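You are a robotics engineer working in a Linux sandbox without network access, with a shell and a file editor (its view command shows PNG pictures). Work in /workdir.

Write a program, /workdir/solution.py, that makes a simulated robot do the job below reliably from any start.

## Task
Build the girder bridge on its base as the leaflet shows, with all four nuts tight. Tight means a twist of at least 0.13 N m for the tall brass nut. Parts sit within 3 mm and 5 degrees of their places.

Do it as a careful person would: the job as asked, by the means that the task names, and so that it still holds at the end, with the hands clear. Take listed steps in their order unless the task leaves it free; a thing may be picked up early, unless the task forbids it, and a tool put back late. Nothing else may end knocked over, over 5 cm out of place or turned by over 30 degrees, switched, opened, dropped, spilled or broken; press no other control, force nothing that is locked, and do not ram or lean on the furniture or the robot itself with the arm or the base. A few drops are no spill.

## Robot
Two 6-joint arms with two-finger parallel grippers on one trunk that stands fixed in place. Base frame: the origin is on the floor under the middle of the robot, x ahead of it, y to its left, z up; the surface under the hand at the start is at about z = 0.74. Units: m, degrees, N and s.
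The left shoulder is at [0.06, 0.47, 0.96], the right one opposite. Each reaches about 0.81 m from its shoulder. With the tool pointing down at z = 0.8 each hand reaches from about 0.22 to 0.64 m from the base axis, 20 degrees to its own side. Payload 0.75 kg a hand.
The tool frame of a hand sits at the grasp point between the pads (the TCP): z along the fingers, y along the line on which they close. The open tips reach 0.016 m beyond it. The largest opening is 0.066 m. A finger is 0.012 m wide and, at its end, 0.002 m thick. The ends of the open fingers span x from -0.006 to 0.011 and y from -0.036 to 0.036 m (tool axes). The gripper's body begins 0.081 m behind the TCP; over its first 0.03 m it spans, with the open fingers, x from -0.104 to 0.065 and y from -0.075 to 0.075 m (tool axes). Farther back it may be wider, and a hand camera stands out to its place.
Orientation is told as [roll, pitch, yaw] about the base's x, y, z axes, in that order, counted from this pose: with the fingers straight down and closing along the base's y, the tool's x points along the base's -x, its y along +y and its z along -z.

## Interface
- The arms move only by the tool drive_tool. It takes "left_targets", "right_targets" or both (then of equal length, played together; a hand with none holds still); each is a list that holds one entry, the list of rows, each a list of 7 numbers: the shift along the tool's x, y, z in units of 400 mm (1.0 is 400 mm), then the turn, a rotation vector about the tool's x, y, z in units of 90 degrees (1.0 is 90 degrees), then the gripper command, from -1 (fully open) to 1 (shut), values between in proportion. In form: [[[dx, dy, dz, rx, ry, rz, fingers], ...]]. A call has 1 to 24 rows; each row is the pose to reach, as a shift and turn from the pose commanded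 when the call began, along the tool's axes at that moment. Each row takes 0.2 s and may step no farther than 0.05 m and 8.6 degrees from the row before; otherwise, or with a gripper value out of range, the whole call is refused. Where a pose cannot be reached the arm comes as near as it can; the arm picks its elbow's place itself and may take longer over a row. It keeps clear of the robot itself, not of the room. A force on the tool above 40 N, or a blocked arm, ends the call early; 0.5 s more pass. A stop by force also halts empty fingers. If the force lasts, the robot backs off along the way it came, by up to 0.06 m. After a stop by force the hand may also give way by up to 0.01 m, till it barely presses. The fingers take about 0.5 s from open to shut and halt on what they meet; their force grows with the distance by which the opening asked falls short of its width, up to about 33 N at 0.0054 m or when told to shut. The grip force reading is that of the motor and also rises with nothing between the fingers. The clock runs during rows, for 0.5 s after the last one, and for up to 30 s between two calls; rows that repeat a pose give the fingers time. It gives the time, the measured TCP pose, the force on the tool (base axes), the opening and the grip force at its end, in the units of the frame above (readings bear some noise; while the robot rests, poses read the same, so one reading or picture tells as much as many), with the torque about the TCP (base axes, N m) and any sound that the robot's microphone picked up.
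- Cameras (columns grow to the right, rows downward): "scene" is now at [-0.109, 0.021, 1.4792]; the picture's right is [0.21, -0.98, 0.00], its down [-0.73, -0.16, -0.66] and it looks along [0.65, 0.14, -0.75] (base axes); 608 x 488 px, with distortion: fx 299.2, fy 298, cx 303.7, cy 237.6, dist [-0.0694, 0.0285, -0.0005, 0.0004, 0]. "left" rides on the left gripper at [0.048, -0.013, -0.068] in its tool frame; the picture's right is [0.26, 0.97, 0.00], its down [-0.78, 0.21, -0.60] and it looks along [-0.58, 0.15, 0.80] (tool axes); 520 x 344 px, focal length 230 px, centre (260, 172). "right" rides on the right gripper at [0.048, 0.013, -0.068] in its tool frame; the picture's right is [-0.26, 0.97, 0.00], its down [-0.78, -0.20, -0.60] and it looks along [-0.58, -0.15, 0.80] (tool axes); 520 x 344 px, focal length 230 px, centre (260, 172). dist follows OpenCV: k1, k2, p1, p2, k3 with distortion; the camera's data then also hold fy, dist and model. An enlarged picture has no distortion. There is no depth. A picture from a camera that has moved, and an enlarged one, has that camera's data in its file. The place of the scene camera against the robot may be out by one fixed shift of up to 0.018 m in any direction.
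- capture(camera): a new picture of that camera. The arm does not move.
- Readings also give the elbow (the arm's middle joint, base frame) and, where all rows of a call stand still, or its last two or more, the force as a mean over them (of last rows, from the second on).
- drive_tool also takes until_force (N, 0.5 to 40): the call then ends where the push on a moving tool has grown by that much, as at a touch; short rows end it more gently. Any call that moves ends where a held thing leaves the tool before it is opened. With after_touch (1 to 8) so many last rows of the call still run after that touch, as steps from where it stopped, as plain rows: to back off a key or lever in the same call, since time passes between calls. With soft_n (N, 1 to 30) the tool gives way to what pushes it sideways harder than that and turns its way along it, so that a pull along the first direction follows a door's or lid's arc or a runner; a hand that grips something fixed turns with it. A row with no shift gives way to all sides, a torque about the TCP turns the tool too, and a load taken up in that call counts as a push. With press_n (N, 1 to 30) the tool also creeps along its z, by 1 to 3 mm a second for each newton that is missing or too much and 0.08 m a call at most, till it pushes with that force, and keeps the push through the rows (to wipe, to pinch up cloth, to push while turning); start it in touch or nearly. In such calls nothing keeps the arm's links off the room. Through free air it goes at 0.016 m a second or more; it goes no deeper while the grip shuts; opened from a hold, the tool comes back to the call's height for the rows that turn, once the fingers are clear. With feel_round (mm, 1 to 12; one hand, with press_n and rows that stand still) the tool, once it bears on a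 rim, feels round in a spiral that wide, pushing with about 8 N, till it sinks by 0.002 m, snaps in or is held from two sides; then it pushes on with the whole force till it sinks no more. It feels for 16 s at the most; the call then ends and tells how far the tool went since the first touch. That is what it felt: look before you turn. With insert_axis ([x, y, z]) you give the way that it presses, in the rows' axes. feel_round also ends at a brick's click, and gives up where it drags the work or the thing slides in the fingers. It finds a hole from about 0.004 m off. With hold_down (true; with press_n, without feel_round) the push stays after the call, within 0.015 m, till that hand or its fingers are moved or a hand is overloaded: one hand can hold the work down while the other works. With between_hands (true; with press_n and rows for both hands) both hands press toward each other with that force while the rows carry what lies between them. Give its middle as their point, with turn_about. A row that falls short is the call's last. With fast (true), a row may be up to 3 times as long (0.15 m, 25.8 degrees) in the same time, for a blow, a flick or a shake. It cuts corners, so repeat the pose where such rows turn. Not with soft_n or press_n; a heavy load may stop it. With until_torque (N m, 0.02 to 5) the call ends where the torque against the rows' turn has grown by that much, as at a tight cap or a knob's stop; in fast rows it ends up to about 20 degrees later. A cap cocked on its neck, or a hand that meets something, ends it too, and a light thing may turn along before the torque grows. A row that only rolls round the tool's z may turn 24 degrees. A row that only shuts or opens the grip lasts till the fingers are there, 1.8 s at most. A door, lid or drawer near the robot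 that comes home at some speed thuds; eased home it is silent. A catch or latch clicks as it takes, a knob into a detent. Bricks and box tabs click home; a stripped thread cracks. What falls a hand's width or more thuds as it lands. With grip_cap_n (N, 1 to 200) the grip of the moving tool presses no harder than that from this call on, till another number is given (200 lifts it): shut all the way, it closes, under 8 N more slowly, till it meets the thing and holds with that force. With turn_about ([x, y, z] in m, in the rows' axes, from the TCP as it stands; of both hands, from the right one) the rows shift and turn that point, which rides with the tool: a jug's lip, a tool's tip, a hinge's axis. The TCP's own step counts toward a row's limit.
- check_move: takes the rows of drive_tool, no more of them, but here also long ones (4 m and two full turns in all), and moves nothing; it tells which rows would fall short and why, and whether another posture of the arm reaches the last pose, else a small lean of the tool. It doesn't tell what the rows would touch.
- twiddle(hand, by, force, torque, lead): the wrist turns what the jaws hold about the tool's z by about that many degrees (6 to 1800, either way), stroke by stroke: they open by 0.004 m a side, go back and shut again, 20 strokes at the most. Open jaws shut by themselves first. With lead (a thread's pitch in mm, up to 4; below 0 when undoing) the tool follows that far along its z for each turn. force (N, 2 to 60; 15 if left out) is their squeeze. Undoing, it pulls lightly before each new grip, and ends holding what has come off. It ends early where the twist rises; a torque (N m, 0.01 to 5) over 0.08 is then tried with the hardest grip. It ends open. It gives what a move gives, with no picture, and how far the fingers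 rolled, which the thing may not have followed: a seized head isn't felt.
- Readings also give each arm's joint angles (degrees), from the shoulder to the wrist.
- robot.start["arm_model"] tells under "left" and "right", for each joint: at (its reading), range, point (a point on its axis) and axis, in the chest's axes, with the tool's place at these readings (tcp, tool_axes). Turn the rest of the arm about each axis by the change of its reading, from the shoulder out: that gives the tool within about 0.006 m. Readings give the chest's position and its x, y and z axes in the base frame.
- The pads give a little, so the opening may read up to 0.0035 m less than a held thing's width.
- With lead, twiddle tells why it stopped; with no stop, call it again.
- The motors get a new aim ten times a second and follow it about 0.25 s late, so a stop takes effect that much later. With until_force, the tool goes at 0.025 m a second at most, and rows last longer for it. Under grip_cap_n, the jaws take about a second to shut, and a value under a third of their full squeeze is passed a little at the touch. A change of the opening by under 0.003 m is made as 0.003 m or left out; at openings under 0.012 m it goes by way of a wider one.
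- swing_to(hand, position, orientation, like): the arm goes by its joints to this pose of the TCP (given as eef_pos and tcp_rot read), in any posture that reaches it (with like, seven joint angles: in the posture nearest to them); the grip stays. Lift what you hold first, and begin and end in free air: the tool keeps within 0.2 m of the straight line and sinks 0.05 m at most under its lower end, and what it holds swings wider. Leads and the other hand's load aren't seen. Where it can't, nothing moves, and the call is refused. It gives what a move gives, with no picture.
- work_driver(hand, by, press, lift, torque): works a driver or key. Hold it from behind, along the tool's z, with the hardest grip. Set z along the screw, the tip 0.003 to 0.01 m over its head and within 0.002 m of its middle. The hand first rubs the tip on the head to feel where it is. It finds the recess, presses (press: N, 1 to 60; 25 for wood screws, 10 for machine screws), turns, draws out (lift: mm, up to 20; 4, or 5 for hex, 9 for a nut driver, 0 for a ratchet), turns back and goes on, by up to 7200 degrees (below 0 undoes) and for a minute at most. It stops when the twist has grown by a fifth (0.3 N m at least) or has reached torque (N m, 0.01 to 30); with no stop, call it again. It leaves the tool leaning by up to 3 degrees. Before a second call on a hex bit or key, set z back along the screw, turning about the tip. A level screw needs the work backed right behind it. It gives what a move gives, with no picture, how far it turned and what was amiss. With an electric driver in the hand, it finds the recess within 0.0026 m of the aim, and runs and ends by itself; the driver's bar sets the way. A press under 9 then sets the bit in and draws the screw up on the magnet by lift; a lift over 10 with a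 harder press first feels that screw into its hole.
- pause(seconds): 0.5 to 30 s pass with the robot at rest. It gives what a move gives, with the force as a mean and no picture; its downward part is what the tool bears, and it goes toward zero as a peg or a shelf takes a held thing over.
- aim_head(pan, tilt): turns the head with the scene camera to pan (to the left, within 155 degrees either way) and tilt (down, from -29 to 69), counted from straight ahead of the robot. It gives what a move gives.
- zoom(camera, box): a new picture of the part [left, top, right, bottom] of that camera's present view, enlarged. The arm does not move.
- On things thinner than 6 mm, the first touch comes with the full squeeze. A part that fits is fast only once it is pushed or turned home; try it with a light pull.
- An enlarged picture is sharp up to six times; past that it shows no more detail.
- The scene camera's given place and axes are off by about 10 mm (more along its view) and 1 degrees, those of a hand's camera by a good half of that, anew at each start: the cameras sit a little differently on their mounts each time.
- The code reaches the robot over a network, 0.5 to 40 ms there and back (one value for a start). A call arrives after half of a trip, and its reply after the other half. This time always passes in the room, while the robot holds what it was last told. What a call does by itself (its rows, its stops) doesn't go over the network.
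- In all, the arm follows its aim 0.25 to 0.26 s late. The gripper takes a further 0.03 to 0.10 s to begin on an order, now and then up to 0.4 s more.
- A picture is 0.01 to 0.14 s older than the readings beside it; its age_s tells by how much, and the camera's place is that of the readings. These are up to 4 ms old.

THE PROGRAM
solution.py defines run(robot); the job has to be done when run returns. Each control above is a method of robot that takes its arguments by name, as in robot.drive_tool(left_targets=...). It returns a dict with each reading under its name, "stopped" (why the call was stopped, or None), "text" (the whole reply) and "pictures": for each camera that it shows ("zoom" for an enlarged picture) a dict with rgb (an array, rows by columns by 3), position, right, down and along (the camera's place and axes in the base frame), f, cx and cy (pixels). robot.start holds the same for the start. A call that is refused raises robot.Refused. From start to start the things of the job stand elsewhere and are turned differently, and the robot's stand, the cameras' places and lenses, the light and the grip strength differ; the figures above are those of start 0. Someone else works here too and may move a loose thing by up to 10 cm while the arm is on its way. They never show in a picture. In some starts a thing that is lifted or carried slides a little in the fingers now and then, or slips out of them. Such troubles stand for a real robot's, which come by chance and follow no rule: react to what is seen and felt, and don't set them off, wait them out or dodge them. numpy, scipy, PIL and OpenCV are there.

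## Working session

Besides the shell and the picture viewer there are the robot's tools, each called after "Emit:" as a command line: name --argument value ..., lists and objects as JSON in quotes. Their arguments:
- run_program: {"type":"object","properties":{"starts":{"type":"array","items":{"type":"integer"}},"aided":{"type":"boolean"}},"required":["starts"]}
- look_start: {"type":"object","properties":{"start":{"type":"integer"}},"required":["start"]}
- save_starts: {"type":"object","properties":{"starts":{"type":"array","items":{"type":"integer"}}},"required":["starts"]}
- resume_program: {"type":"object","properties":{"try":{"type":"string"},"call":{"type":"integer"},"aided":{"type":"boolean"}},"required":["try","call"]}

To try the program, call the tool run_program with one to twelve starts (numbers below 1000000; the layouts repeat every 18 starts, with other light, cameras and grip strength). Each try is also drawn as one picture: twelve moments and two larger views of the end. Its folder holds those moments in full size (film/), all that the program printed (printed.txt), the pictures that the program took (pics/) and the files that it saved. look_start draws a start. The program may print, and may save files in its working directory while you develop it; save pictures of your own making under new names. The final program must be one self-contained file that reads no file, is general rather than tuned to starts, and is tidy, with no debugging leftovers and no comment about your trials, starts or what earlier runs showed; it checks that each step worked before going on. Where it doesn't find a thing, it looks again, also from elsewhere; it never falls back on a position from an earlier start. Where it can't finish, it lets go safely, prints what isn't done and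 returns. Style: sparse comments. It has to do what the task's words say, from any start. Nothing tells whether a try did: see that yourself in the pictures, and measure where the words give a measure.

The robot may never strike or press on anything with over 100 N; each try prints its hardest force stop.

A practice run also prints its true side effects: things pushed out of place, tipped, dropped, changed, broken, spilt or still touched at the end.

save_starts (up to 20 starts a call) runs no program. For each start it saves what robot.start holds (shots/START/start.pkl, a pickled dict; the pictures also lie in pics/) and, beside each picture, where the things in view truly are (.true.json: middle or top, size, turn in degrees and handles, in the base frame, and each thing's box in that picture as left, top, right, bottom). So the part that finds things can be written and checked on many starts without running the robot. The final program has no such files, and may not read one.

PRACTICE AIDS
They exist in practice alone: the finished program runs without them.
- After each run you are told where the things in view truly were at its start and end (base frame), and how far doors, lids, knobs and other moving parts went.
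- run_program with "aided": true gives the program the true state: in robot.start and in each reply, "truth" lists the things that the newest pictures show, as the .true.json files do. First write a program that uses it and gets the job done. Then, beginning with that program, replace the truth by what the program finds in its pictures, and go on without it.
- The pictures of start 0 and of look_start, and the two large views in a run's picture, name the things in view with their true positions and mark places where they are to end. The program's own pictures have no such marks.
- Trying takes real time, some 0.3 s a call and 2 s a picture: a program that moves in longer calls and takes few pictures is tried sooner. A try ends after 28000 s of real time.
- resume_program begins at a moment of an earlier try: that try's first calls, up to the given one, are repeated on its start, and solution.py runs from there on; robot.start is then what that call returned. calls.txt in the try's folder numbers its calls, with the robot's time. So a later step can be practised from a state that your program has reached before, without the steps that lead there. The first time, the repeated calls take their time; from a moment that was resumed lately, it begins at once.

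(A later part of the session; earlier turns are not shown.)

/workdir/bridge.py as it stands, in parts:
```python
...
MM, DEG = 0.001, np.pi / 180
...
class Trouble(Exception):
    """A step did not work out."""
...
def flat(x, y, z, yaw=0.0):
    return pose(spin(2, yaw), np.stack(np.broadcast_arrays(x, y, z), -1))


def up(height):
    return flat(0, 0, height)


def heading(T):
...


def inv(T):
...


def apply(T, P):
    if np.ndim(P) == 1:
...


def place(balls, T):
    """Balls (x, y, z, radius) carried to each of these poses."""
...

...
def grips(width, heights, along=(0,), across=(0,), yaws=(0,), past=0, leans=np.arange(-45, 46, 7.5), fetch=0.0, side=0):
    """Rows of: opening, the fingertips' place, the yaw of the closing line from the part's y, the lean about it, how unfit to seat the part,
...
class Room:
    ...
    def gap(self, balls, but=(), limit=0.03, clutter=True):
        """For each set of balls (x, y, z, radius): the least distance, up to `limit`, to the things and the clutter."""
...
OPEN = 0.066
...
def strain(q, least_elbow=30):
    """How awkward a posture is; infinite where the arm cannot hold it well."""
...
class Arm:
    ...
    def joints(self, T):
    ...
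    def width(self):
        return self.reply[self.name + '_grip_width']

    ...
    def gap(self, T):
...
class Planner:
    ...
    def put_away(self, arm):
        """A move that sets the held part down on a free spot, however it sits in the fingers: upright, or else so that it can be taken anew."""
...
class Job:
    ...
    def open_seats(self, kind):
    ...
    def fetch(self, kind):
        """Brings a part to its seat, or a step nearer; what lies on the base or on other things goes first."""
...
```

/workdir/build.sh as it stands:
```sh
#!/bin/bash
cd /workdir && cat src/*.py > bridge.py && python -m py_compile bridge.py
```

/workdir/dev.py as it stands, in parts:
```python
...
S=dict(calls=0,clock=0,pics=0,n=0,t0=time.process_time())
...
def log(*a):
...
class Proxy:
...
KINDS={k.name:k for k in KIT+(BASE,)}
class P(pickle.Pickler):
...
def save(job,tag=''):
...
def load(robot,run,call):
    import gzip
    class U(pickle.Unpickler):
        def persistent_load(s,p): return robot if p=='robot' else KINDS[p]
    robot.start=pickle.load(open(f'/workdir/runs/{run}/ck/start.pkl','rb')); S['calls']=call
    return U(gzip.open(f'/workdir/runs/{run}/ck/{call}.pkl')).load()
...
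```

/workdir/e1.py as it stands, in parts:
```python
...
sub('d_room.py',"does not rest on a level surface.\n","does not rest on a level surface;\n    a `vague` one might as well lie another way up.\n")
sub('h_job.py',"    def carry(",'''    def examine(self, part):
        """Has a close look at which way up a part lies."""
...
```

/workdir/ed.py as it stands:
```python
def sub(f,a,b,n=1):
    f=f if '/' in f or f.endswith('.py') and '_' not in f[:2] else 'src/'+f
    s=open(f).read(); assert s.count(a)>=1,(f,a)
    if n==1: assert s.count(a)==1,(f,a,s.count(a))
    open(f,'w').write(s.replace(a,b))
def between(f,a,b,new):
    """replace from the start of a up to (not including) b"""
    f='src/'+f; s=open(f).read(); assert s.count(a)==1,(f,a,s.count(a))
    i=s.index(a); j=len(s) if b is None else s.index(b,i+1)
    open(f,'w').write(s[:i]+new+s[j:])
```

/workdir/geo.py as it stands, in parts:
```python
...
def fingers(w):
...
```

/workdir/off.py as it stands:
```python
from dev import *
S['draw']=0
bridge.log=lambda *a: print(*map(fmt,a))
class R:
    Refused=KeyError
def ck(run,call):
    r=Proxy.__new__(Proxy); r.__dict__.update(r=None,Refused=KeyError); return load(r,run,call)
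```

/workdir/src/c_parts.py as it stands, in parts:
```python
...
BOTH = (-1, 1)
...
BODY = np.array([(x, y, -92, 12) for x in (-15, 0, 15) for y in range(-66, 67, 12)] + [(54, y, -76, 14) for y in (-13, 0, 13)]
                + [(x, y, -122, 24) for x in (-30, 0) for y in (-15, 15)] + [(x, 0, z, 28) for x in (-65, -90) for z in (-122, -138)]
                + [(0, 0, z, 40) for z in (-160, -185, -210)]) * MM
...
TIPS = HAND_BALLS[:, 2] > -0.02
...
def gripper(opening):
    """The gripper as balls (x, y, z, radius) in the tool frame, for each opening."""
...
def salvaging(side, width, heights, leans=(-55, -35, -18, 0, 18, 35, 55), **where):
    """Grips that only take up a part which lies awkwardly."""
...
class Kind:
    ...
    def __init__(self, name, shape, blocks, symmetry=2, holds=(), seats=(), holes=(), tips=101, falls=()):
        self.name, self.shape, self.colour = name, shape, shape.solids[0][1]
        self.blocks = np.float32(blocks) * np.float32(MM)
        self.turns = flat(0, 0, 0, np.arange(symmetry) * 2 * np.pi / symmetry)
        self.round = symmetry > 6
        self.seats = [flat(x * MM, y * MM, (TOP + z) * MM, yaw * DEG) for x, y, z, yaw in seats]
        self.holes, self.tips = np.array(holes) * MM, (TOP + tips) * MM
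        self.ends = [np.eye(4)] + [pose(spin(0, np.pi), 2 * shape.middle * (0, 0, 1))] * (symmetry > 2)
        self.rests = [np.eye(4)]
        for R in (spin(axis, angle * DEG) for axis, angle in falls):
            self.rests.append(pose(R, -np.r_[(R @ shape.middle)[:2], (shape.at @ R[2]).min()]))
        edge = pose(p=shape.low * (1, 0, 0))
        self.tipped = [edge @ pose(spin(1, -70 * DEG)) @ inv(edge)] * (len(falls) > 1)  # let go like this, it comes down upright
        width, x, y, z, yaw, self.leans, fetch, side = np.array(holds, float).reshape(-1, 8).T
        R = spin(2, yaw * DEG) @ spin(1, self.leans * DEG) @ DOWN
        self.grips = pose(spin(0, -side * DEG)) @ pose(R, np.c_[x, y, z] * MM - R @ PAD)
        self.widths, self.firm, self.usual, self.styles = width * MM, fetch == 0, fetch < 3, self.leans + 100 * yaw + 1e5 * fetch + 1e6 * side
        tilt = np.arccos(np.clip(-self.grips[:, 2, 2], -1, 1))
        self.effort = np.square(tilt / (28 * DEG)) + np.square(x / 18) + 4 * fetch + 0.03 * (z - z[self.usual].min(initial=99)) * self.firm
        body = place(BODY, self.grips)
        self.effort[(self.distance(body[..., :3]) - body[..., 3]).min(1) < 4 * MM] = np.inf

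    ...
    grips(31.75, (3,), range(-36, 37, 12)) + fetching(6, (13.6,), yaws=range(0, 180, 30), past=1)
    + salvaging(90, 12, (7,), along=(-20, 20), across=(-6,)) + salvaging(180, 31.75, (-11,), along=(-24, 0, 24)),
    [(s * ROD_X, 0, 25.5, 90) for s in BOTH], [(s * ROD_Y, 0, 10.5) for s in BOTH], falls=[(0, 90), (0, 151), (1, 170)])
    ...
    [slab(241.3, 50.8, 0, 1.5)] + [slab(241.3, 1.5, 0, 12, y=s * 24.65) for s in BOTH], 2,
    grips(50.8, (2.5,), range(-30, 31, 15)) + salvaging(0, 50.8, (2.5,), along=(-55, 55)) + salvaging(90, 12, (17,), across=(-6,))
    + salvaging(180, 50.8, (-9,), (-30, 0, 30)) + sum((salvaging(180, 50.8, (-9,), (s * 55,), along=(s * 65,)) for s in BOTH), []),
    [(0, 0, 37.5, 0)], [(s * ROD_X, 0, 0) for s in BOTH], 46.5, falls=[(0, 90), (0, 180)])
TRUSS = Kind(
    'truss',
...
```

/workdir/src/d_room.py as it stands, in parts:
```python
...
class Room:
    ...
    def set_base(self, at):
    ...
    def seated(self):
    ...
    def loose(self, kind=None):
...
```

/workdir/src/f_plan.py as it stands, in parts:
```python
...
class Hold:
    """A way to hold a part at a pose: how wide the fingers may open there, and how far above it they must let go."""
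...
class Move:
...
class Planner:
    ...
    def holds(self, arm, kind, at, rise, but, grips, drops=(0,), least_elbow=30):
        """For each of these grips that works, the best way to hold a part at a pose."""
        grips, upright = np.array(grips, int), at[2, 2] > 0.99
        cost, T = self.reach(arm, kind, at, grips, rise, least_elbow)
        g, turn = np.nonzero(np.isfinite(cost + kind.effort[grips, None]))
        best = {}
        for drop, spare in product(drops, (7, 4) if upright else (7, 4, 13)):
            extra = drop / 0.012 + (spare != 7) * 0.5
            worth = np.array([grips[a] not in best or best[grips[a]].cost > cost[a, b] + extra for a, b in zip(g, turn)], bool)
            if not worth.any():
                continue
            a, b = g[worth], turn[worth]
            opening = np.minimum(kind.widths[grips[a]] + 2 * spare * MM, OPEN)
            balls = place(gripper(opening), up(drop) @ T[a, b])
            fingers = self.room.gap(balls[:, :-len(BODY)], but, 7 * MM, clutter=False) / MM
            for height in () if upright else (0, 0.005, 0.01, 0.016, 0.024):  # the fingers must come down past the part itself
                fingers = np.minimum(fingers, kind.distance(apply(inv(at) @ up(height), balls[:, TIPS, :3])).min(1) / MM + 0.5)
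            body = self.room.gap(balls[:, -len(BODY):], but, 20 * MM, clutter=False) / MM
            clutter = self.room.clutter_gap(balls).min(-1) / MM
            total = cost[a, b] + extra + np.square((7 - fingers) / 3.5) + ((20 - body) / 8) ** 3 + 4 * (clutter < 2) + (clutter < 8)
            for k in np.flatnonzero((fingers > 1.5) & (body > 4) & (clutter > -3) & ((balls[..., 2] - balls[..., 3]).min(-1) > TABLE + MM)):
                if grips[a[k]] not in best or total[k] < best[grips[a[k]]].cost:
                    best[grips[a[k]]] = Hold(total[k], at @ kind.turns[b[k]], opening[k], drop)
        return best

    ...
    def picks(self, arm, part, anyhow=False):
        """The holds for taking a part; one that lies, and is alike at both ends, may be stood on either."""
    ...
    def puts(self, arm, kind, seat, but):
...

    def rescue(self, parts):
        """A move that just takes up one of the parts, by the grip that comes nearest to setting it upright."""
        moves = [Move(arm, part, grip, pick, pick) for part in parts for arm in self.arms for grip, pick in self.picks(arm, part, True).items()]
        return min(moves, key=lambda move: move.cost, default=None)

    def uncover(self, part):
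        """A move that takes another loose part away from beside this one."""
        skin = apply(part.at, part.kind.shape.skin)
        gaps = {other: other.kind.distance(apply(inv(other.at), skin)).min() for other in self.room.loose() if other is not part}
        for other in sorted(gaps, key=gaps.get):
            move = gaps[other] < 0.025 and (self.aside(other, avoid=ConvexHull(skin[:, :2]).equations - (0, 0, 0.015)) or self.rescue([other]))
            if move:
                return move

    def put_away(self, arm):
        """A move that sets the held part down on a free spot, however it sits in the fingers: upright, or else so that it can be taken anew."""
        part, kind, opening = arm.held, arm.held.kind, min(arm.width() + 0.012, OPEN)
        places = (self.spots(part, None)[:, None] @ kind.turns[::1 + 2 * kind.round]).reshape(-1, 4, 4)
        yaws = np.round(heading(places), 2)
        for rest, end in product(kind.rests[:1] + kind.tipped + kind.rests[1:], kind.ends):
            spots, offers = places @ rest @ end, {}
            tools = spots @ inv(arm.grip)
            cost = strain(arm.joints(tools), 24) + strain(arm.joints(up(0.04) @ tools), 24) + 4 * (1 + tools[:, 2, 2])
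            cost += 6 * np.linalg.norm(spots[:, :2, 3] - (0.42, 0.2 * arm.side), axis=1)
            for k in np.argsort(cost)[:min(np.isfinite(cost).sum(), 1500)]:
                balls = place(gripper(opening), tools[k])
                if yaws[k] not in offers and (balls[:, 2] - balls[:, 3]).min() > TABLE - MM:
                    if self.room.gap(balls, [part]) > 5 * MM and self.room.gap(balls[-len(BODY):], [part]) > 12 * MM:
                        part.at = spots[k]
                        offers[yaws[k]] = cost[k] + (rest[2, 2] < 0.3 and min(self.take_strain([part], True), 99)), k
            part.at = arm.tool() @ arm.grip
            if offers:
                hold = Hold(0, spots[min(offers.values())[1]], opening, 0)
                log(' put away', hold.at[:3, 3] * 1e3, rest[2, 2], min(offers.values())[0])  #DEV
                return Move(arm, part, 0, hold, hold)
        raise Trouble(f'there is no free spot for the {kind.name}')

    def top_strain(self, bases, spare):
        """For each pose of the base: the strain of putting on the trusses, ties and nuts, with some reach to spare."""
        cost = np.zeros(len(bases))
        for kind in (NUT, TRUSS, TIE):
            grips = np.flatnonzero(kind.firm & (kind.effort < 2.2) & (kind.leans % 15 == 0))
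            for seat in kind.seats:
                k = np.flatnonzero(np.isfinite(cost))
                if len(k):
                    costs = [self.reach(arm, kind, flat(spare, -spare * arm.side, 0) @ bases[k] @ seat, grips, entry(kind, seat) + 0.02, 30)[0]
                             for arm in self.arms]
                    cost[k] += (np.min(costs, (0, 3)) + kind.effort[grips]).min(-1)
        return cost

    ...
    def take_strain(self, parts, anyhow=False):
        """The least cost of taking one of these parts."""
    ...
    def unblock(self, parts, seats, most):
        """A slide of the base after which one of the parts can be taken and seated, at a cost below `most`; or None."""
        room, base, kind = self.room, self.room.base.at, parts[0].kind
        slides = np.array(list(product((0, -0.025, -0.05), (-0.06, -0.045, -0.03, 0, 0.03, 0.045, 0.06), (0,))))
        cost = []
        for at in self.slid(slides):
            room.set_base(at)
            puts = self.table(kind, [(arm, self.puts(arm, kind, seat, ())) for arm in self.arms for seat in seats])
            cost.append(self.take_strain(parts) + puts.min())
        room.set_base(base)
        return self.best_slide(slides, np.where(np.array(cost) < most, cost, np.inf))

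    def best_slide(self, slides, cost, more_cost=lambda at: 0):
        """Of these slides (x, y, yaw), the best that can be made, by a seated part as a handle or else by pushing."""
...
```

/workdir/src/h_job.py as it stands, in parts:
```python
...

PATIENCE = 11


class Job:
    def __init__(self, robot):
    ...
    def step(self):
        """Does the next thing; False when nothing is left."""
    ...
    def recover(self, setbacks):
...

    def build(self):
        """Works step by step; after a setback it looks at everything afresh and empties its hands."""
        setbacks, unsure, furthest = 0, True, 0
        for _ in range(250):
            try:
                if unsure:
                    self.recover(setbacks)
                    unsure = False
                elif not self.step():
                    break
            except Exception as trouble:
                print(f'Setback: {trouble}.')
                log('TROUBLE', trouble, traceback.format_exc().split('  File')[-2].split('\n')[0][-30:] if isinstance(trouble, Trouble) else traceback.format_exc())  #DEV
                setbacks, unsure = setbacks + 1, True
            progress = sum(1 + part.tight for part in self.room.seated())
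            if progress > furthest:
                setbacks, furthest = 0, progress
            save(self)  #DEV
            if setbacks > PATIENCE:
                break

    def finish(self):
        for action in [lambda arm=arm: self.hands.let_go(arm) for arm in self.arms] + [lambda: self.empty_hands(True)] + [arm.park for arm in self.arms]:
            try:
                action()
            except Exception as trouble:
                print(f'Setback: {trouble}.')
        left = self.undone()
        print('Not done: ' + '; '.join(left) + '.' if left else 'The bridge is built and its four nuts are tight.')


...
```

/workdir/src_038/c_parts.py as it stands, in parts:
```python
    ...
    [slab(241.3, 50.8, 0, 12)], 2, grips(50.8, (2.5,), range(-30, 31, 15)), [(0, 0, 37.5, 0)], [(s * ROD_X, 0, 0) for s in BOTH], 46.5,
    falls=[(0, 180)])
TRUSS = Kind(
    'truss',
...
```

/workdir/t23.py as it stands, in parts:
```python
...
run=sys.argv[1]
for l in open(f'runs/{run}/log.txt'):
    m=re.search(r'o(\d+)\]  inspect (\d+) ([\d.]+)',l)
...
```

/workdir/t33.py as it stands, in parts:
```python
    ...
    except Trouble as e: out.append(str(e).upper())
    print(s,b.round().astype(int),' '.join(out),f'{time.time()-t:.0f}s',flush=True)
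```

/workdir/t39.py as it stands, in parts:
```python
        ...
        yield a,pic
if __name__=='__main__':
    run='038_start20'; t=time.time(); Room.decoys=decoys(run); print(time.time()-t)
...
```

View /workdir/v/m.png

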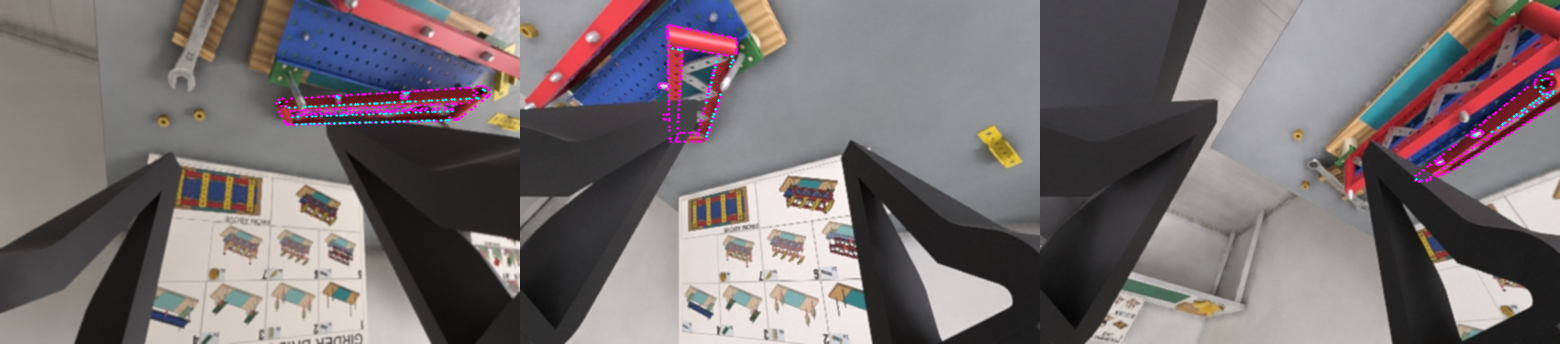

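```bash
cd /workdir && cat > t40.py <<'E'
"""offline: recovery plans for fallen parts"""
from off import *
bridge.log=lambda *a:0
def play(j,part,quiet=False):
    out=[]; kind=part.kind
    class Done(Exception): pass
    def carry(m):
        k=m.part.kind; arm=m.arm
        s=f"{k.name if m.part is not part else ''}{arm.name[0]}{k.leans[m.grip]:.0f}/w{k.widths[m.grip]*1e3:.0f}/c{m.pick.cost:.0f}"
        if m.seat is not None: out.append(s+' SEAT'); raise Done
        if m.put is m.pick:
            m.part.at=m.pick.at; arm.held,arm.grip=m.part,inv(k.grips[m.grip]); arm.reply=dict(arm.reply,**{arm.name+'_grip_width':k.widths[m.grip]})
            try: m=j.planner.put_away(arm)
            finally: arm.held=None
            s+='*'
        at=m.put.at; s+=f'>{at[2,2]:.1f}'
        if abs(at[2,2]-0.342)<0.01: at=at@inv(k.tipped[0])
        m.part.at,m.part.perched=at,False; out.append(s)
    def slide(s): out.append('SLIDE'); j.slides+=1; j.room.set_base(s.goal)
    j.carry,j.slide_base=carry,slide
    for p in j.room.loose(kind):
        if p is not part: j.room.parts.remove(p)
    try:
        for _ in range(7): j.fetch(kind)
        out.append('LOOP')
    except Done: pass
    except Trouble as e: out.append('FAIL '+str(e))
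    return ' '.join(out)
def ckbefore(run,name):
    c=[int(l[1:].split()[0]) for l in open(f'runs/{run}/log.txt') if 'MOVE '+name in l and 'SEAT' in l][0]
    return max(x for x in (int(f[:-4]) for f in os.listdir(f'runs/{run}/ck') if f[0]!='s') if x<=c)
if __name__=='__main__':
    rng=np.random.default_rng(int(sys.argv[1]))
    for name in sys.argv[2:]:
        kind=KINDS[name]
        for r,rest in enumerate(kind.rests[1:]):
            for run in rng.choice([18,21,22,24,25,26,28,32,35],4,replace=False):
                run=f'038_start{run}'; j=ck(run,ckbefore(run,name)); part=j.room.loose(kind)[rng.integers(len(j.room.loose(kind)))]; at=part.at
                for _ in range(300):
                    part.at=flat(*at[:2,3]+rng.normal(size=2)*0.02,TABLE,heading(at)+rng.normal()*(3 if kind.shape.radius<.03 else .4)+np.pi*rng.integers(2))@rest
                    sk=apply(part.at,kind.shape.skin)
                    if j.room.gap(np.c_[sk,0*sk[:,0]],[part])>1e-3: break
                t=time.time(); xy=part.at[:2,3]*1e3; print(name,r+1,run[4:],xy,play(j,part),f'{time.time()-t:.0f}s')
E
python t40.py 0 pier girder deck > v/a.txt 2>&1 & python t40.py 0 truss tie nut; wait; cat v/a.txt
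```

```text
truss 1 start22 [ 329.6 -241.3] r0/w52/c0*>0.0 r0/w52/c0*>0.0 r0/w52/c0*>0.0 r0/w52/c0*>0.0 r0/w52/c0*>0.0 r0/w52/c0*>0.0 r0/w52/c0*>0.0 LOOP 6s
truss 1 start32 [391.9 218.3] l-35/w52/c2*>0.0 l-35/w52/c0*>0.0 l-35/w52/c0*>0.0 l-35/w52/c0*>0.0 l-35/w52/c0*>0.0 l-35/w52/c0*>0.0 l-35/w52/c0*>0.0 LOOP 19s
truss 1 start26 [324.5  17.7] l18/w52/c0*>0.0 l0/w52/c0*>0.0 l0/w52/c0*>0.0 l0/w52/c0*>0.0 l0/w52/c0*>0.0 l0/w52/c0*>0.0 l0/w52/c0*>0.0 LOOP 11s
truss 1 start25 [580.6 219. ] tiel0/w19/c0>1.0 FAIL there is no way to move a truss on 14s
tie 1 start32 [328.7 319.9] l-45/w44/c1>1.0 l0/w19/c0 SEAT 1s
tie 1 start35 [308.7 133.5] l55/w44/c3*>0.0 l30/w44/c1>1.0 l0/w19/c0 SEAT 5s
tie 1 start25 [494.9 236.4] l-45/w44/c8>1.0 l0/w19/c0 SEAT 3s
tie 1 start22 [539.9 148.1] l-18/w12/c0*>0.0 l30/w44/c2>1.0 l0/w19/c0 SEAT 2s
tie 2 start28 [320.9 268.9] l-35/w19/c1*>-1.0 l-55/w19/c1*>-1.0 l-55/w19/c1*>-1.0 l-55/w19/c1*>-1.0 l-55/w19/c1*>-1.0 l-55/w19/c1*>-1.0 l-55/w19/c1*>-1.0 LOOP 6s
tie 2 start24 [404.7 439.6] l35/w19/c1*>0.3 l38/w19/c0 SEAT 1s
tie 2 start35 [448.7 295.3] l-35/w19/c1*>-1.0 l-55/w19/c1*>-1.0 l-55/w19/c1*>-1.0 l-55/w19/c1*>-1.0 l-55/w19/c1*>-1.0 l-55/w19/c1*>-1.0 l-55/w19/c1*>-1.0 LOOP 5s
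tie 2 start22 [484.  208.2] l-55/w19/c1*>-1.0 l-55/w19/c1*>-1.0 l-55/w19/c1*>-1.0 l-55/w19/c1*>-1.0 l-55/w19/c1*>-1.0 l-55/w19/c1*>-1.0 l-55/w19/c1*>-1.0 LOOP 6s
nut 1 start26 [ 654.7 -195.3] FAIL there is no way to move a nut on 1s
nut 1 start21 [ 624.  -548.1] r55/w15/c2*>0.0 r45/w15/c1>1.0 r0/w13/c0 SEAT 7s
nut 1 start32 [ 536.8 -267. ] r-90/w15/c0*>-0.0 r-45/w15/c1>1.0 r0/w13/c0 SEAT 6s
pier 1 start22 [593.4 114.4] l-90/w22/c2*>0.0 l38/w22/c1 SEAT 46s
pier 1 start32 [719.  274.6] l38/w22/c1 SEAT 1s
pier 1 start26 [359.4 230.4] l45/w22/c1 SEAT 1s
pier 1 start25 [673.4   1.2] FAIL there is no way to move a pier on 13s
girder 1 start22 [319.1  61.6] r45/w6/c7>1.0 r0/w32/c0 SEAT 7s
girder 1 start24 [712.2 420.2] l45/w6/c4>1.0 l-15/w32/c0 SEAT 7s
girder 1 start25 [573.3 120. ] FAIL there is no way to move a girder on 3s
girder 1 start26 [433.4 150.1] l45/w6/c4>1.0 l22/w32/c0 SEAT 11s
girder 2 start22 [385.1 111.6] deckr0/w51/c0>1.0 FAIL there is no way to move a girder on 9s
girder 2 start35 [385.9 145.8] tiel0/w19/c0>1.0 FAIL there is no way to move a girder on 7s
girder 2 start24 [689.9 404.6] FAIL there is no way to move a girder on 4s
girder 2 start28 [798.3 316.7] FAIL there is no way to move a girder on 3s
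girder 3 start28 [426.4 255.5] l55/w32/c0*>0.3 l-15/w32/c0 SEAT 1s
girder 3 start21 [625.6  28.6] l-35/w32/c0*>-1.0 l55/w32/c0*>0.3 r-30/w32/c0 SEAT 1s
girder 3 start25 [399.6 100.4] l55/w32/c0*>0.3 l38/w32/c0 SEAT 0s
girder 3 start35 [420.9 144.5] l35/w32/c0*>0.3 l22/w32/c0 SEAT 0s
deck 1 start32 [435.4   3.2] l-18/w12/c0*>0.0 l0/w12/c0*>0.3 l30/w51/c0 SEAT 1s
deck 1 start25 [ 437.9 -168.3] r18/w12/c0*>0.3 tiel-8/w19/c0>1.0 trussr0/w12/c0>1.0 r22/w51/c0 SEAT 8s
deck 1 start35 [428.  -48.5] r0/w12/c0*>0.0 r0/w12/c0*>0.0 r0/w12/c0*>0.0 r0/w12/c0*>0.0 r0/w12/c0*>0.0 r0/w12/c0*>0.0 r0/w12/c0*>0.0 LOOP 2s
deck 1 start26 [440.8 -13.3] r-18/w12/c0*>0.0 r18/w12/c0*>0.0 r18/w12/c0*>0.0 r18/w12/c0*>0.0 r18/w12/c0*>0.0 r18/w12/c0*>0.0 r18/w12/c0*>0.0 LOOP 4s
deck 2 start28 [433.3  39. ] trussl-8/w12/c0>1.0 l-30/w51/c0*>-1.0 r-30/w51/c0*>-1.0 r30/w51/c0*>0.3 l22/w51/c1 SEAT 4s
deck 2 start32 [445.1  24.9] r-30/w51/c0*>-1.0 r-30/w51/c0*>-1.0 r-30/w51/c0*>-1.0 r-30/w51/c0*>-1.0 r-30/w51/c0*>-1.0 r-30/w51/c0*>-1.0 r-30/w51/c0*>-1.0 LOOP 3s
deck 2 start35 [429.5 -93.9] l-30/w51/c0*>-1.0 l-30/w51/c0*>-1.0 l-30/w51/c0*>-1.0 l-30/w51/c0*>-1.0 l-30/w51/c0*>-1.0 l-30/w51/c0*>-1.0 l-30/w51/c0*>-1.0 LOOP 2s
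deck 2 start21 [ 394.6 -289.3] trussr-8/w12/c0>1.0 r30/w51/c0*>0.3 r0/w51/c0 SEAT 5sTraceback (most recent call last):
  File "/workdir/t40.py", line 38, in <module>
    run=f'038_start{run}'; j=ck(run,ckbefore(run,name)); part=j.room.loose(kind)[rng.integers(len(j.room.loose(kind)))]; at=part.at
                                    ~~~~~~~~^^^^^^^^^^
  File "/workdir/t40.py", line 30, in ckbefore
    c=[int(l[1:].split()[0]) for l in open(f'runs/{run}/log.txt') if 'MOVE '+name in l and 'SEAT' in l][0]
      ~~~~~~~~~~~~~~~~~~~~~~~~~~~~~~~~~~~~~~~~~~~~~~~~~~~~~~~~~~~~~~~~~~~~~~~~~~~~~~~~~~~~~~~~~~~~~~~~~^^^
IndexError: list index out of range
```

```bash
cd /workdir && python - <<'E'
from ed import *
sub('f_plan.py',"balls[:, TIPS, :3])).min(1) / MM + 0.5)","balls[:, TIPS, :3])).min(1) / MM + 1)")
sub('c_parts.py',"salvaging(180, 31.75, (-11,), along","salvaging(180, 31.75, (-11, -6), along")
sub('c_parts.py',"* (len(falls) > 1)  # let go","* (symmetry == 2 and shape.high[2] < 0.03)  # let go")
sub('c_parts.py',"0.03 * (z - z[self.usual].min(initial=99)) * self.firm","0.03 * np.where(self.usual, self.firm * (z - z[self.usual].min(initial=99)), z)")
between('f_plan.py',"    def rescue(","    def uncover(",'''    def rescue(self, parts):
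        """A move that takes up one of the parts anyhow, to put it away as it then sits in the fingers."""
        moves = [Move(arm, part, grip, pick, pick) for part in parts for arm in self.arms for grip, pick in self.picks(arm, part, True).items()]
        moves = {(move.arm, move.part.kind.styles[move.grip]): move for move in sorted(moves, key=lambda move: -move.cost)}
        best = (np.inf, None)
        for move in sorted(moves.values(), key=lambda move: move.cost)[:10]:
            kind = move.part.kind
            if move.pick.cost + 6 < best[0]:
                put = self.resting(move.arm, move.part, inv(kind.grips[move.grip]), kind.widths[move.grip])
                best = min(best, (move.pick.cost + put.cost if put else np.inf, move), key=lambda offer: offer[0])
        return best[1]

''')
between('f_plan.py',"    def put_away(","    def top_strain(",'''    def resting(self, arm, part, grip, width):
        """The best way to set a part down that sits in the fingers like this: upright, or else so that it can be taken anew."""
        kind, opening, at = part.kind, min(width + 0.012, OPEN), part.at
        places = (self.spots(part, None)[:, None] @ kind.turns[::1 + 2 * kind.round]).reshape(-1, 4, 4)
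        yaws = np.round(heading(places), 2)
        for rest, end in product(kind.rests[:1] + kind.tipped + kind.rests[1:], kind.ends):
            balls = place(gripper(min(opening, width + 8 * MM)), rest @ end @ inv(grip))
            if (balls[:, 2] - balls[:, 3]).min() < -MM:
                continue
            spots, offers = places @ rest @ end, {}
            tools = spots @ inv(grip)
            cost = strain(arm.joints(tools), 24) + strain(arm.joints(up(0.04) @ tools), 24) + 4 * (1 + tools[:, 2, 2])
            cost += 6 * np.linalg.norm(spots[:, :2, 3] - (0.42, 0.2 * arm.side), axis=1)
            for k in np.argsort(cost)[:min(np.isfinite(cost).sum(), 1500)]:
                balls = place(gripper(opening), tools[k])
                if yaws[k] not in offers and self.room.gap(balls, [part]) > 5 * MM and self.room.gap(balls[-len(BODY):], [part]) > 12 * MM:
                    part.at = spots[k]
                    offers[yaws[k]] = Hold(cost[k] + (rest[2, 2] < 0.3 and min(self.take_strain([part], True), 99)), spots[k], opening, 0)
            part.at = at
            if offers:
                return min(offers.values(), key=lambda hold: hold.cost)

    def put_away(self, arm):
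        """A move that sets the held part down on a free spot."""
        hold = self.resting(arm, arm.held, arm.grip, arm.width())
        if not hold:
            raise Trouble(f'there is no free spot for the {arm.held.kind.name}')
        log(' put away', hold.at[:3, 3] * 1e3, hold.at[2, 2], hold.cost)  #DEV
        return Move(arm, arm.held, 0, hold, hold)

''')
sub('f_plan.py',"cost.append(self.take_strain(parts) + puts.min())","cost.append(self.take_strain(parts, most == np.inf) + puts.min())")
between('h_job.py',"    def build(","    def finish(",'''    def build(self):
        """Works step by step for as long as that gets it on; after a setback it looks at everything afresh and empties its hands."""
        unsure, setbacks, steps, furthest = True, 0, 0, 0
        while setbacks < 12 and steps < 50:
            try:
                if unsure:
                    self.recover(setbacks)
                    unsure = False
                elif not self.step():
                    break
            except Exception as trouble:
                print(f'Setback: {trouble}.')
                log('TROUBLE', trouble, traceback.format_exc().split('  File')[-2].split('\\n')[0][-30:] if isinstance(trouble, Trouble) else traceback.format_exc())  #DEV
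                setbacks, unsure = setbacks + 1, True
            steps, progress = steps + 1, sum(1 + part.tight for part in self.room.seated())
            if progress > furthest:
                setbacks, steps, furthest = 0, 0, progress
            save(self)  #DEV

''')
sub('h_job.py',"PATIENCE = 11\n\n\n","")
sub('t40.py',"[18,21,22,24,25,26,28,32,35]","[18,21,22,24,25,26,34,32,35]")
E
./build.sh; python t40.py 0 pier girder deck > v/a.txt 2>&1 & python t40.py 0 truss tie nut | cut -c1-150; wait; cat v/a.txt | cut -c1-150
```

```text
Traceback (most recent call last):
  File "/workdir/t40.py", line 2, in <module>
    from off import *
  File "/workdir/off.py", line 1, in <module>
    from dev import *
  File "/workdir/dev.py", line 4, in <module>
    import bridge
  File "/workdir/bridge.py", line 562, in <module>
    BASE = Kind(
  File "/workdir/bridge.py", line 547, in __init__
    self.tipped = [edge @ pose(spin(1, -70 * DEG)) @ inv(edge)] * (symmetry == 2 and shape.high[2] < 0.03)  # let go like this, it comes down upright
                  ~~~~~~~~~~~~~~~~~~~~~~~~~~~~~~~~~~~~~~~~~~~~~~^~~~~~~~~~~~~~~~~~~~~~~~~~~~~~~~~~~~~~~~~~
TypeError: can't multiply sequence by non-int of type 'numpy.bool'Traceback (most recent call last):
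  File "/workdir/t40.py", line 2, in <module>
    from off import *
  File "/workdir/off.py", line 1, in <module>
    from dev import *
  File "/workdir/dev.py", line 4, in <module>
    import bridge
  File "/workdir/bridge.py", line 562, in <module>
    BASE = Kind(
        'base',
        Shape([(box(270, 116, (TOP - 12, TOP)), 'wood'), (box(124, 112, (TOP, TOP + 0.2)), 'teal')]
              + [pin(TOP, TOP + 102, at, 4.5) for at in RODS], step=2.5),
        [slab(270, 116, 0, TOP)] + [post(6, TOP, TOP + 102, *at) for at in RODS])
  File "/workdir/bridge.py", line 547, in __init__
    self.tipped = [edge @ pose(spin(1, -70 * DEG)) @ inv(edge)] * (symmetry == 2 and shape.high[2] < 0.03)  # let go like this, it comes down upright
                  ~~~~~~~~~~~~~~~~~~~~~~~~~~~~~~~~~~~~~~~~~~~~~~^~~~~~~~~~~~~~~~~~~~~~~~~~~~~~~~~~~~~~~~~~
TypeError: can't multiply sequence by non-int of type 'numpy.bool'
```

```bash
cd /workdir && python - <<'E'
from ed import *
sub('c_parts.py',"* (symmetry == 2 and shape.high[2] < 0.03)  # let go like this, it comes down upright","if symmetry == 2 and shape.high[2] < 0.03 else []  # from here it falls upright")
E
./build.sh; python t40.py 0 pier girder deck > v/a.txt 2>&1 & python t40.py 0 truss tie nut 2>&1| cut -c1-150; wait; cat v/a.txt | cut -c1-150
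```

```text
truss 1 start22 [ 329.6 -241.3] r-18/w52/c1*>0.0 r-45/w6/c3>1.0 r0/w12/c0 SEAT 13s
truss 1 start32 [391.9 218.3] l-18/w52/c1*>0.0 l45/w6/c3>1.0 l0/w12/c0 SEAT 16s
truss 1 start26 [324.5  17.7] l0/w52/c0*>0.0 l45/w6/c3>1.0 l-15/w12/c0 SEAT 17s
truss 1 start25 [580.6 219. ] tiel0/w19/c0>1.0 FAIL there is no way to move a truss on 15s
tie 1 start32 [328.7 319.9] l-45/w44/c0>1.0 l0/w19/c0 SEAT 2s
tie 1 start35 [308.7 133.5] l18/w12/c0*>0.3 l0/w19/c0 SEAT 4s
tie 1 start25 [494.9 236.4] l-45/w44/c7>1.0 l0/w19/c0 SEAT 3s
tie 1 start22 [539.9 148.1] l0/w12/c0*>0.0 l30/w44/c1>1.0 l0/w19/c0 SEAT 5s
tie 2 start34 [529.3 320.7] l0/w19/c0*>-1.0 l35/w19/c0*>0.3 l15/w19/c0 SEAT 7s
tie 2 start24 [404.7 439.6] l35/w19/c1*>0.3 l38/w19/c0 SEAT 1s
tie 2 start35 [448.7 295.3] l0/w19/c0*>-1.0 l35/w19/c0*>0.3 l0/w19/c0 SEAT 5s
tie 2 start22 [484.  208.2] l35/w19/c0*>0.3 l0/w19/c0 SEAT 1s
nut 1 start26 [ 654.7 -195.3] FAIL there is no way to move a nut on 1s
nut 1 start21 [ 624.  -548.1] r55/w15/c2*>0.0 r45/w15/c1>1.0 r0/w13/c0 SEAT 8s
nut 1 start32 [ 536.8 -267. ] r0/w10/c0*>0.0 r-45/w15/c1>1.0 r0/w13/c0 SEAT 9s
nut 1 start34 [ 465.1 -104.4] r-45/w15/c5>1.0 r0/w13/c0 SEAT 3s
pier 1 start22 [593.4 114.4] l-90/w22/c2*>0.0 l38/w22/c1 SEAT 49s
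pier 1 start32 [719.  274.6] l38/w22/c1 SEAT 1s
pier 1 start26 [359.4 230.4] l45/w22/c1 SEAT 1s
pier 1 start25 [673.4   1.2] FAIL there is no way to move a pier on 14s
girder 1 start22 [319.1  61.6] r45/w6/c6>1.0 r0/w32/c0 SEAT 7s
girder 1 start24 [712.2 420.2] l45/w6/c4>1.0 l-15/w32/c0 SEAT 6s
girder 1 start25 [573.3 120. ] FAIL there is no way to move a girder on 4s
girder 1 start26 [433.4 150.1] l45/w6/c4>1.0 l22/w32/c0 SEAT 8s
girder 2 start22 [385.1 111.6] l35/w32/c1*>0.3 r-30/w32/c0 SEAT 1s
girder 2 start35 [385.9 145.8] l35/w32/c1*>0.3 l22/w32/c0 SEAT 1s
girder 2 start24 [689.9 404.6] FAIL there is no way to move a girder on 5s
girder 2 start34 [653.1 247.6] l35/w32/c1*>0.3 l-15/w32/c0 SEAT 2s
girder 3 start34 [777.8 329.8] FAIL there is no way to move a girder on 3s
girder 3 start21 [625.6  28.6] l35/w32/c1*>0.3 l-15/w32/c0>1.0 r-15/w32/c0 SEAT 2s
girder 3 start25 [399.6 100.4] l55/w32/c0*>0.3 l38/w32/c0 SEAT 1s
girder 3 start35 [420.9 144.5] l35/w32/c0*>0.3 l22/w32/c0 SEAT 1s
deck 1 start32 [435.4   3.2] r18/w12/c0*>0.3 r0/w51/c0>1.0 l30/w51/c0 SEAT 2s
deck 1 start25 [ 437.9 -168.3] r18/w12/c0*>0.3 tiel-8/w19/c0>1.0 SLIDE SLIDE SLIDE SLIDE SLIDE LOOP 24s
deck 1 start35 [428.  -48.5] r0/w12/c0*>0.0 r18/w12/c0*>0.3 r-22/w51/c1 SEAT 1s
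deck 1 start26 [440.8 -13.3] l18/w12/c0*>0.3 l-22/w51/c1 SEAT 1s
deck 2 start34 [451.1 117.4] trussl0/w12/c0>1.0 l30/w51/c0*>0.3 l-38/w51/c1 SEAT 4s
deck 2 start32 [445.1  24.9] r30/w51/c0*>0.3 l-30/w51/c0 SEAT 1s
deck 2 start35 [429.5 -93.9] l30/w51/c1*>0.3 r-15/w51/c2 SEAT 1s
deck 2 start21 [ 394.6 -289.3] trussr-8/w12/c0>1.0 r30/w51/c0*>0.3 r0/w51/c0 SEAT 8s
```

```bash
cd /workdir && python - <<'E'
from ed import *
sub('f_plan.py',"self.take_strain(parts, most == np.inf)","self.take_strain(parts, parts[0].at[2, 2] < 0.9)")
sub('f_plan.py',"        return self.best_slide(slides, np.where(np.array(cost) < most, cost, np.inf))","        return self.best_slide(slides, np.where((np.array(cost) < most) & slides.any(1), cost, np.inf))")
sub('f_plan.py',"kind.rests[:1] + kind.tipped + kind.rests[1:], kind.ends):","kind.rests[:1] + kind.tipped * bool(abs(grip[1, 1]) > 0.9) + kind.rests[1:], kind.ends):")
sub('c_parts.py',""" + salvaging(90, 12, (17,), across=(-6,))
    + salvaging(180, 50.8, (-9,), (-30, 0, 30)) + sum((salvaging(180, 50.8, (-9,), (s * 55,), along=(s * 65,)) for s in BOTH), []),""",""" + salvaging(180, 50.8, (-9,), (0,))
    + salvaging(180, 50.8, (-9,), (35, 55), along=(75,)),""")
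sub('c_parts.py',"falls=[(0, 90), (0, 180)])\nTRUSS","falls=[(0, 180)])\nTRUSS")
E
./build.sh
cat > drop.py <<'E'
import sys; sys.path.insert(0,'/workdir')
from dev import *
import dropper
def run(robot):
    dropper.run(robot,[['pier','pier','girder','girder'],['girder','deck','truss','truss'],['truss','tie','tie','nut']])
E
cat > dropper.py <<'E'
"""dev: lets go of parts on purpose, to practise the recovery"""
from dev import *
class Stop(BaseException): pass
def limit():
    _rec=Job.recover
    def recover(s,n):
        if n>6: raise Stop('gave up')
        _rec(s,n)
    Job.recover=recover
    Job.run_down=lambda s,nut: setattr(nut,'tight',True)
def run(robot,plans):
    start=int(os.getcwd().split('start')[-1]); todo=list(plans[start%len(plans)]); rng=np.random.default_rng(start); P=Proxy(robot); limit()
    D=dict(armed=False,wait=None,travel=False)
    _carry,_travel,_step=Job.carry,Arm.travel,Job.step
    def carry(s,m):
        D['armed']=bool(todo) and m.part.kind.name==todo[0] and m.seat is not None and not m.part.hidden and (rng.random()<0.6 or len([p for p in s.room.loose(m.part.kind) if not p.hidden])<=todo.count(todo[0]))
        _carry(s,m)
    def travel(s,*a):
        D['travel']=bool(s.held)
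        try: _travel(s,*a)
        finally: D['travel']=False
    def step(s):
        while todo and not s.open_seats(KINDS[todo[0]]): todo.pop(0)
        if not todo and not (D['wait'] and s.open_seats(KINDS[D['wait']])): raise Stop('all recovered')
        return _step(s)
    Job.carry,Arm.travel,Job.step=carry,travel,step
    drive=P.drive_tool
    def drive_tool(**k):
        if not (D['armed'] and D['travel']): return drive(**k)
        (key,(rows,)),=k.items(); D['armed']=False; D['wait']=todo.pop(0)
        i=int(rng.integers(2,8) if rng.random()<0.4 else rng.integers(min(8,len(rows)-1),len(rows)))
        w=S['last'][key[:-8]+'_grip_width'] if key[:-8]+'_grip_width' in S['last'] else 0.05
        rows=[list(r) for r in rows[:i+1]]; rows+= [list(rows[-1])]
        for r in rows[-2:]: r[6]=max(1-2*(w+0.006)/OPEN,-1)
        log('DROP',D['wait'],i); drive(**{key:[rows]}); return drive(**{key:[[[0]*6+[1]]*2]})
    P.__dict__['drive_tool']=drive_tool
    try: bridge.run(P)
    except Stop as e: log('STOP',e); print(e)
    except Exception: log(traceback.format_exc()); print(traceback.format_exc()[-200:])
E
cp drop.py solution.py; REAL=036 timeout 500 python t33.py 9 12 2>&1 | tail -12 | cut -c1-200
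```

```text
9 [514 -71] pil-15 pil-30 pi~l-15 pir0 pi~l-22 pir-8 gil22 gi~l15 gir-38 der-15 tr~l-30 DRAGd(-160,-60) trr0 trl38 til-8 til45 ti~l0 tir0 ti~l0 tir0 nur0 nur0 nu~r-45 nur0 nu~r-45 nur0 PUSH(70,1) PUSH
12 [570 -75] pil-22 pir-38 pil38 pi~l0 pir0 gil-30 gi~l15 gir-8 der-15 DRAGd(-100,80) trr-8 trr-22 til0 til-8 til-30 ti~l-45 tir-38(6) nur0 nur0 nu~r-15 nul0 nu~r-15 nul0 PUSH(70,1) PUSH(1,-70) PUSH(3
```

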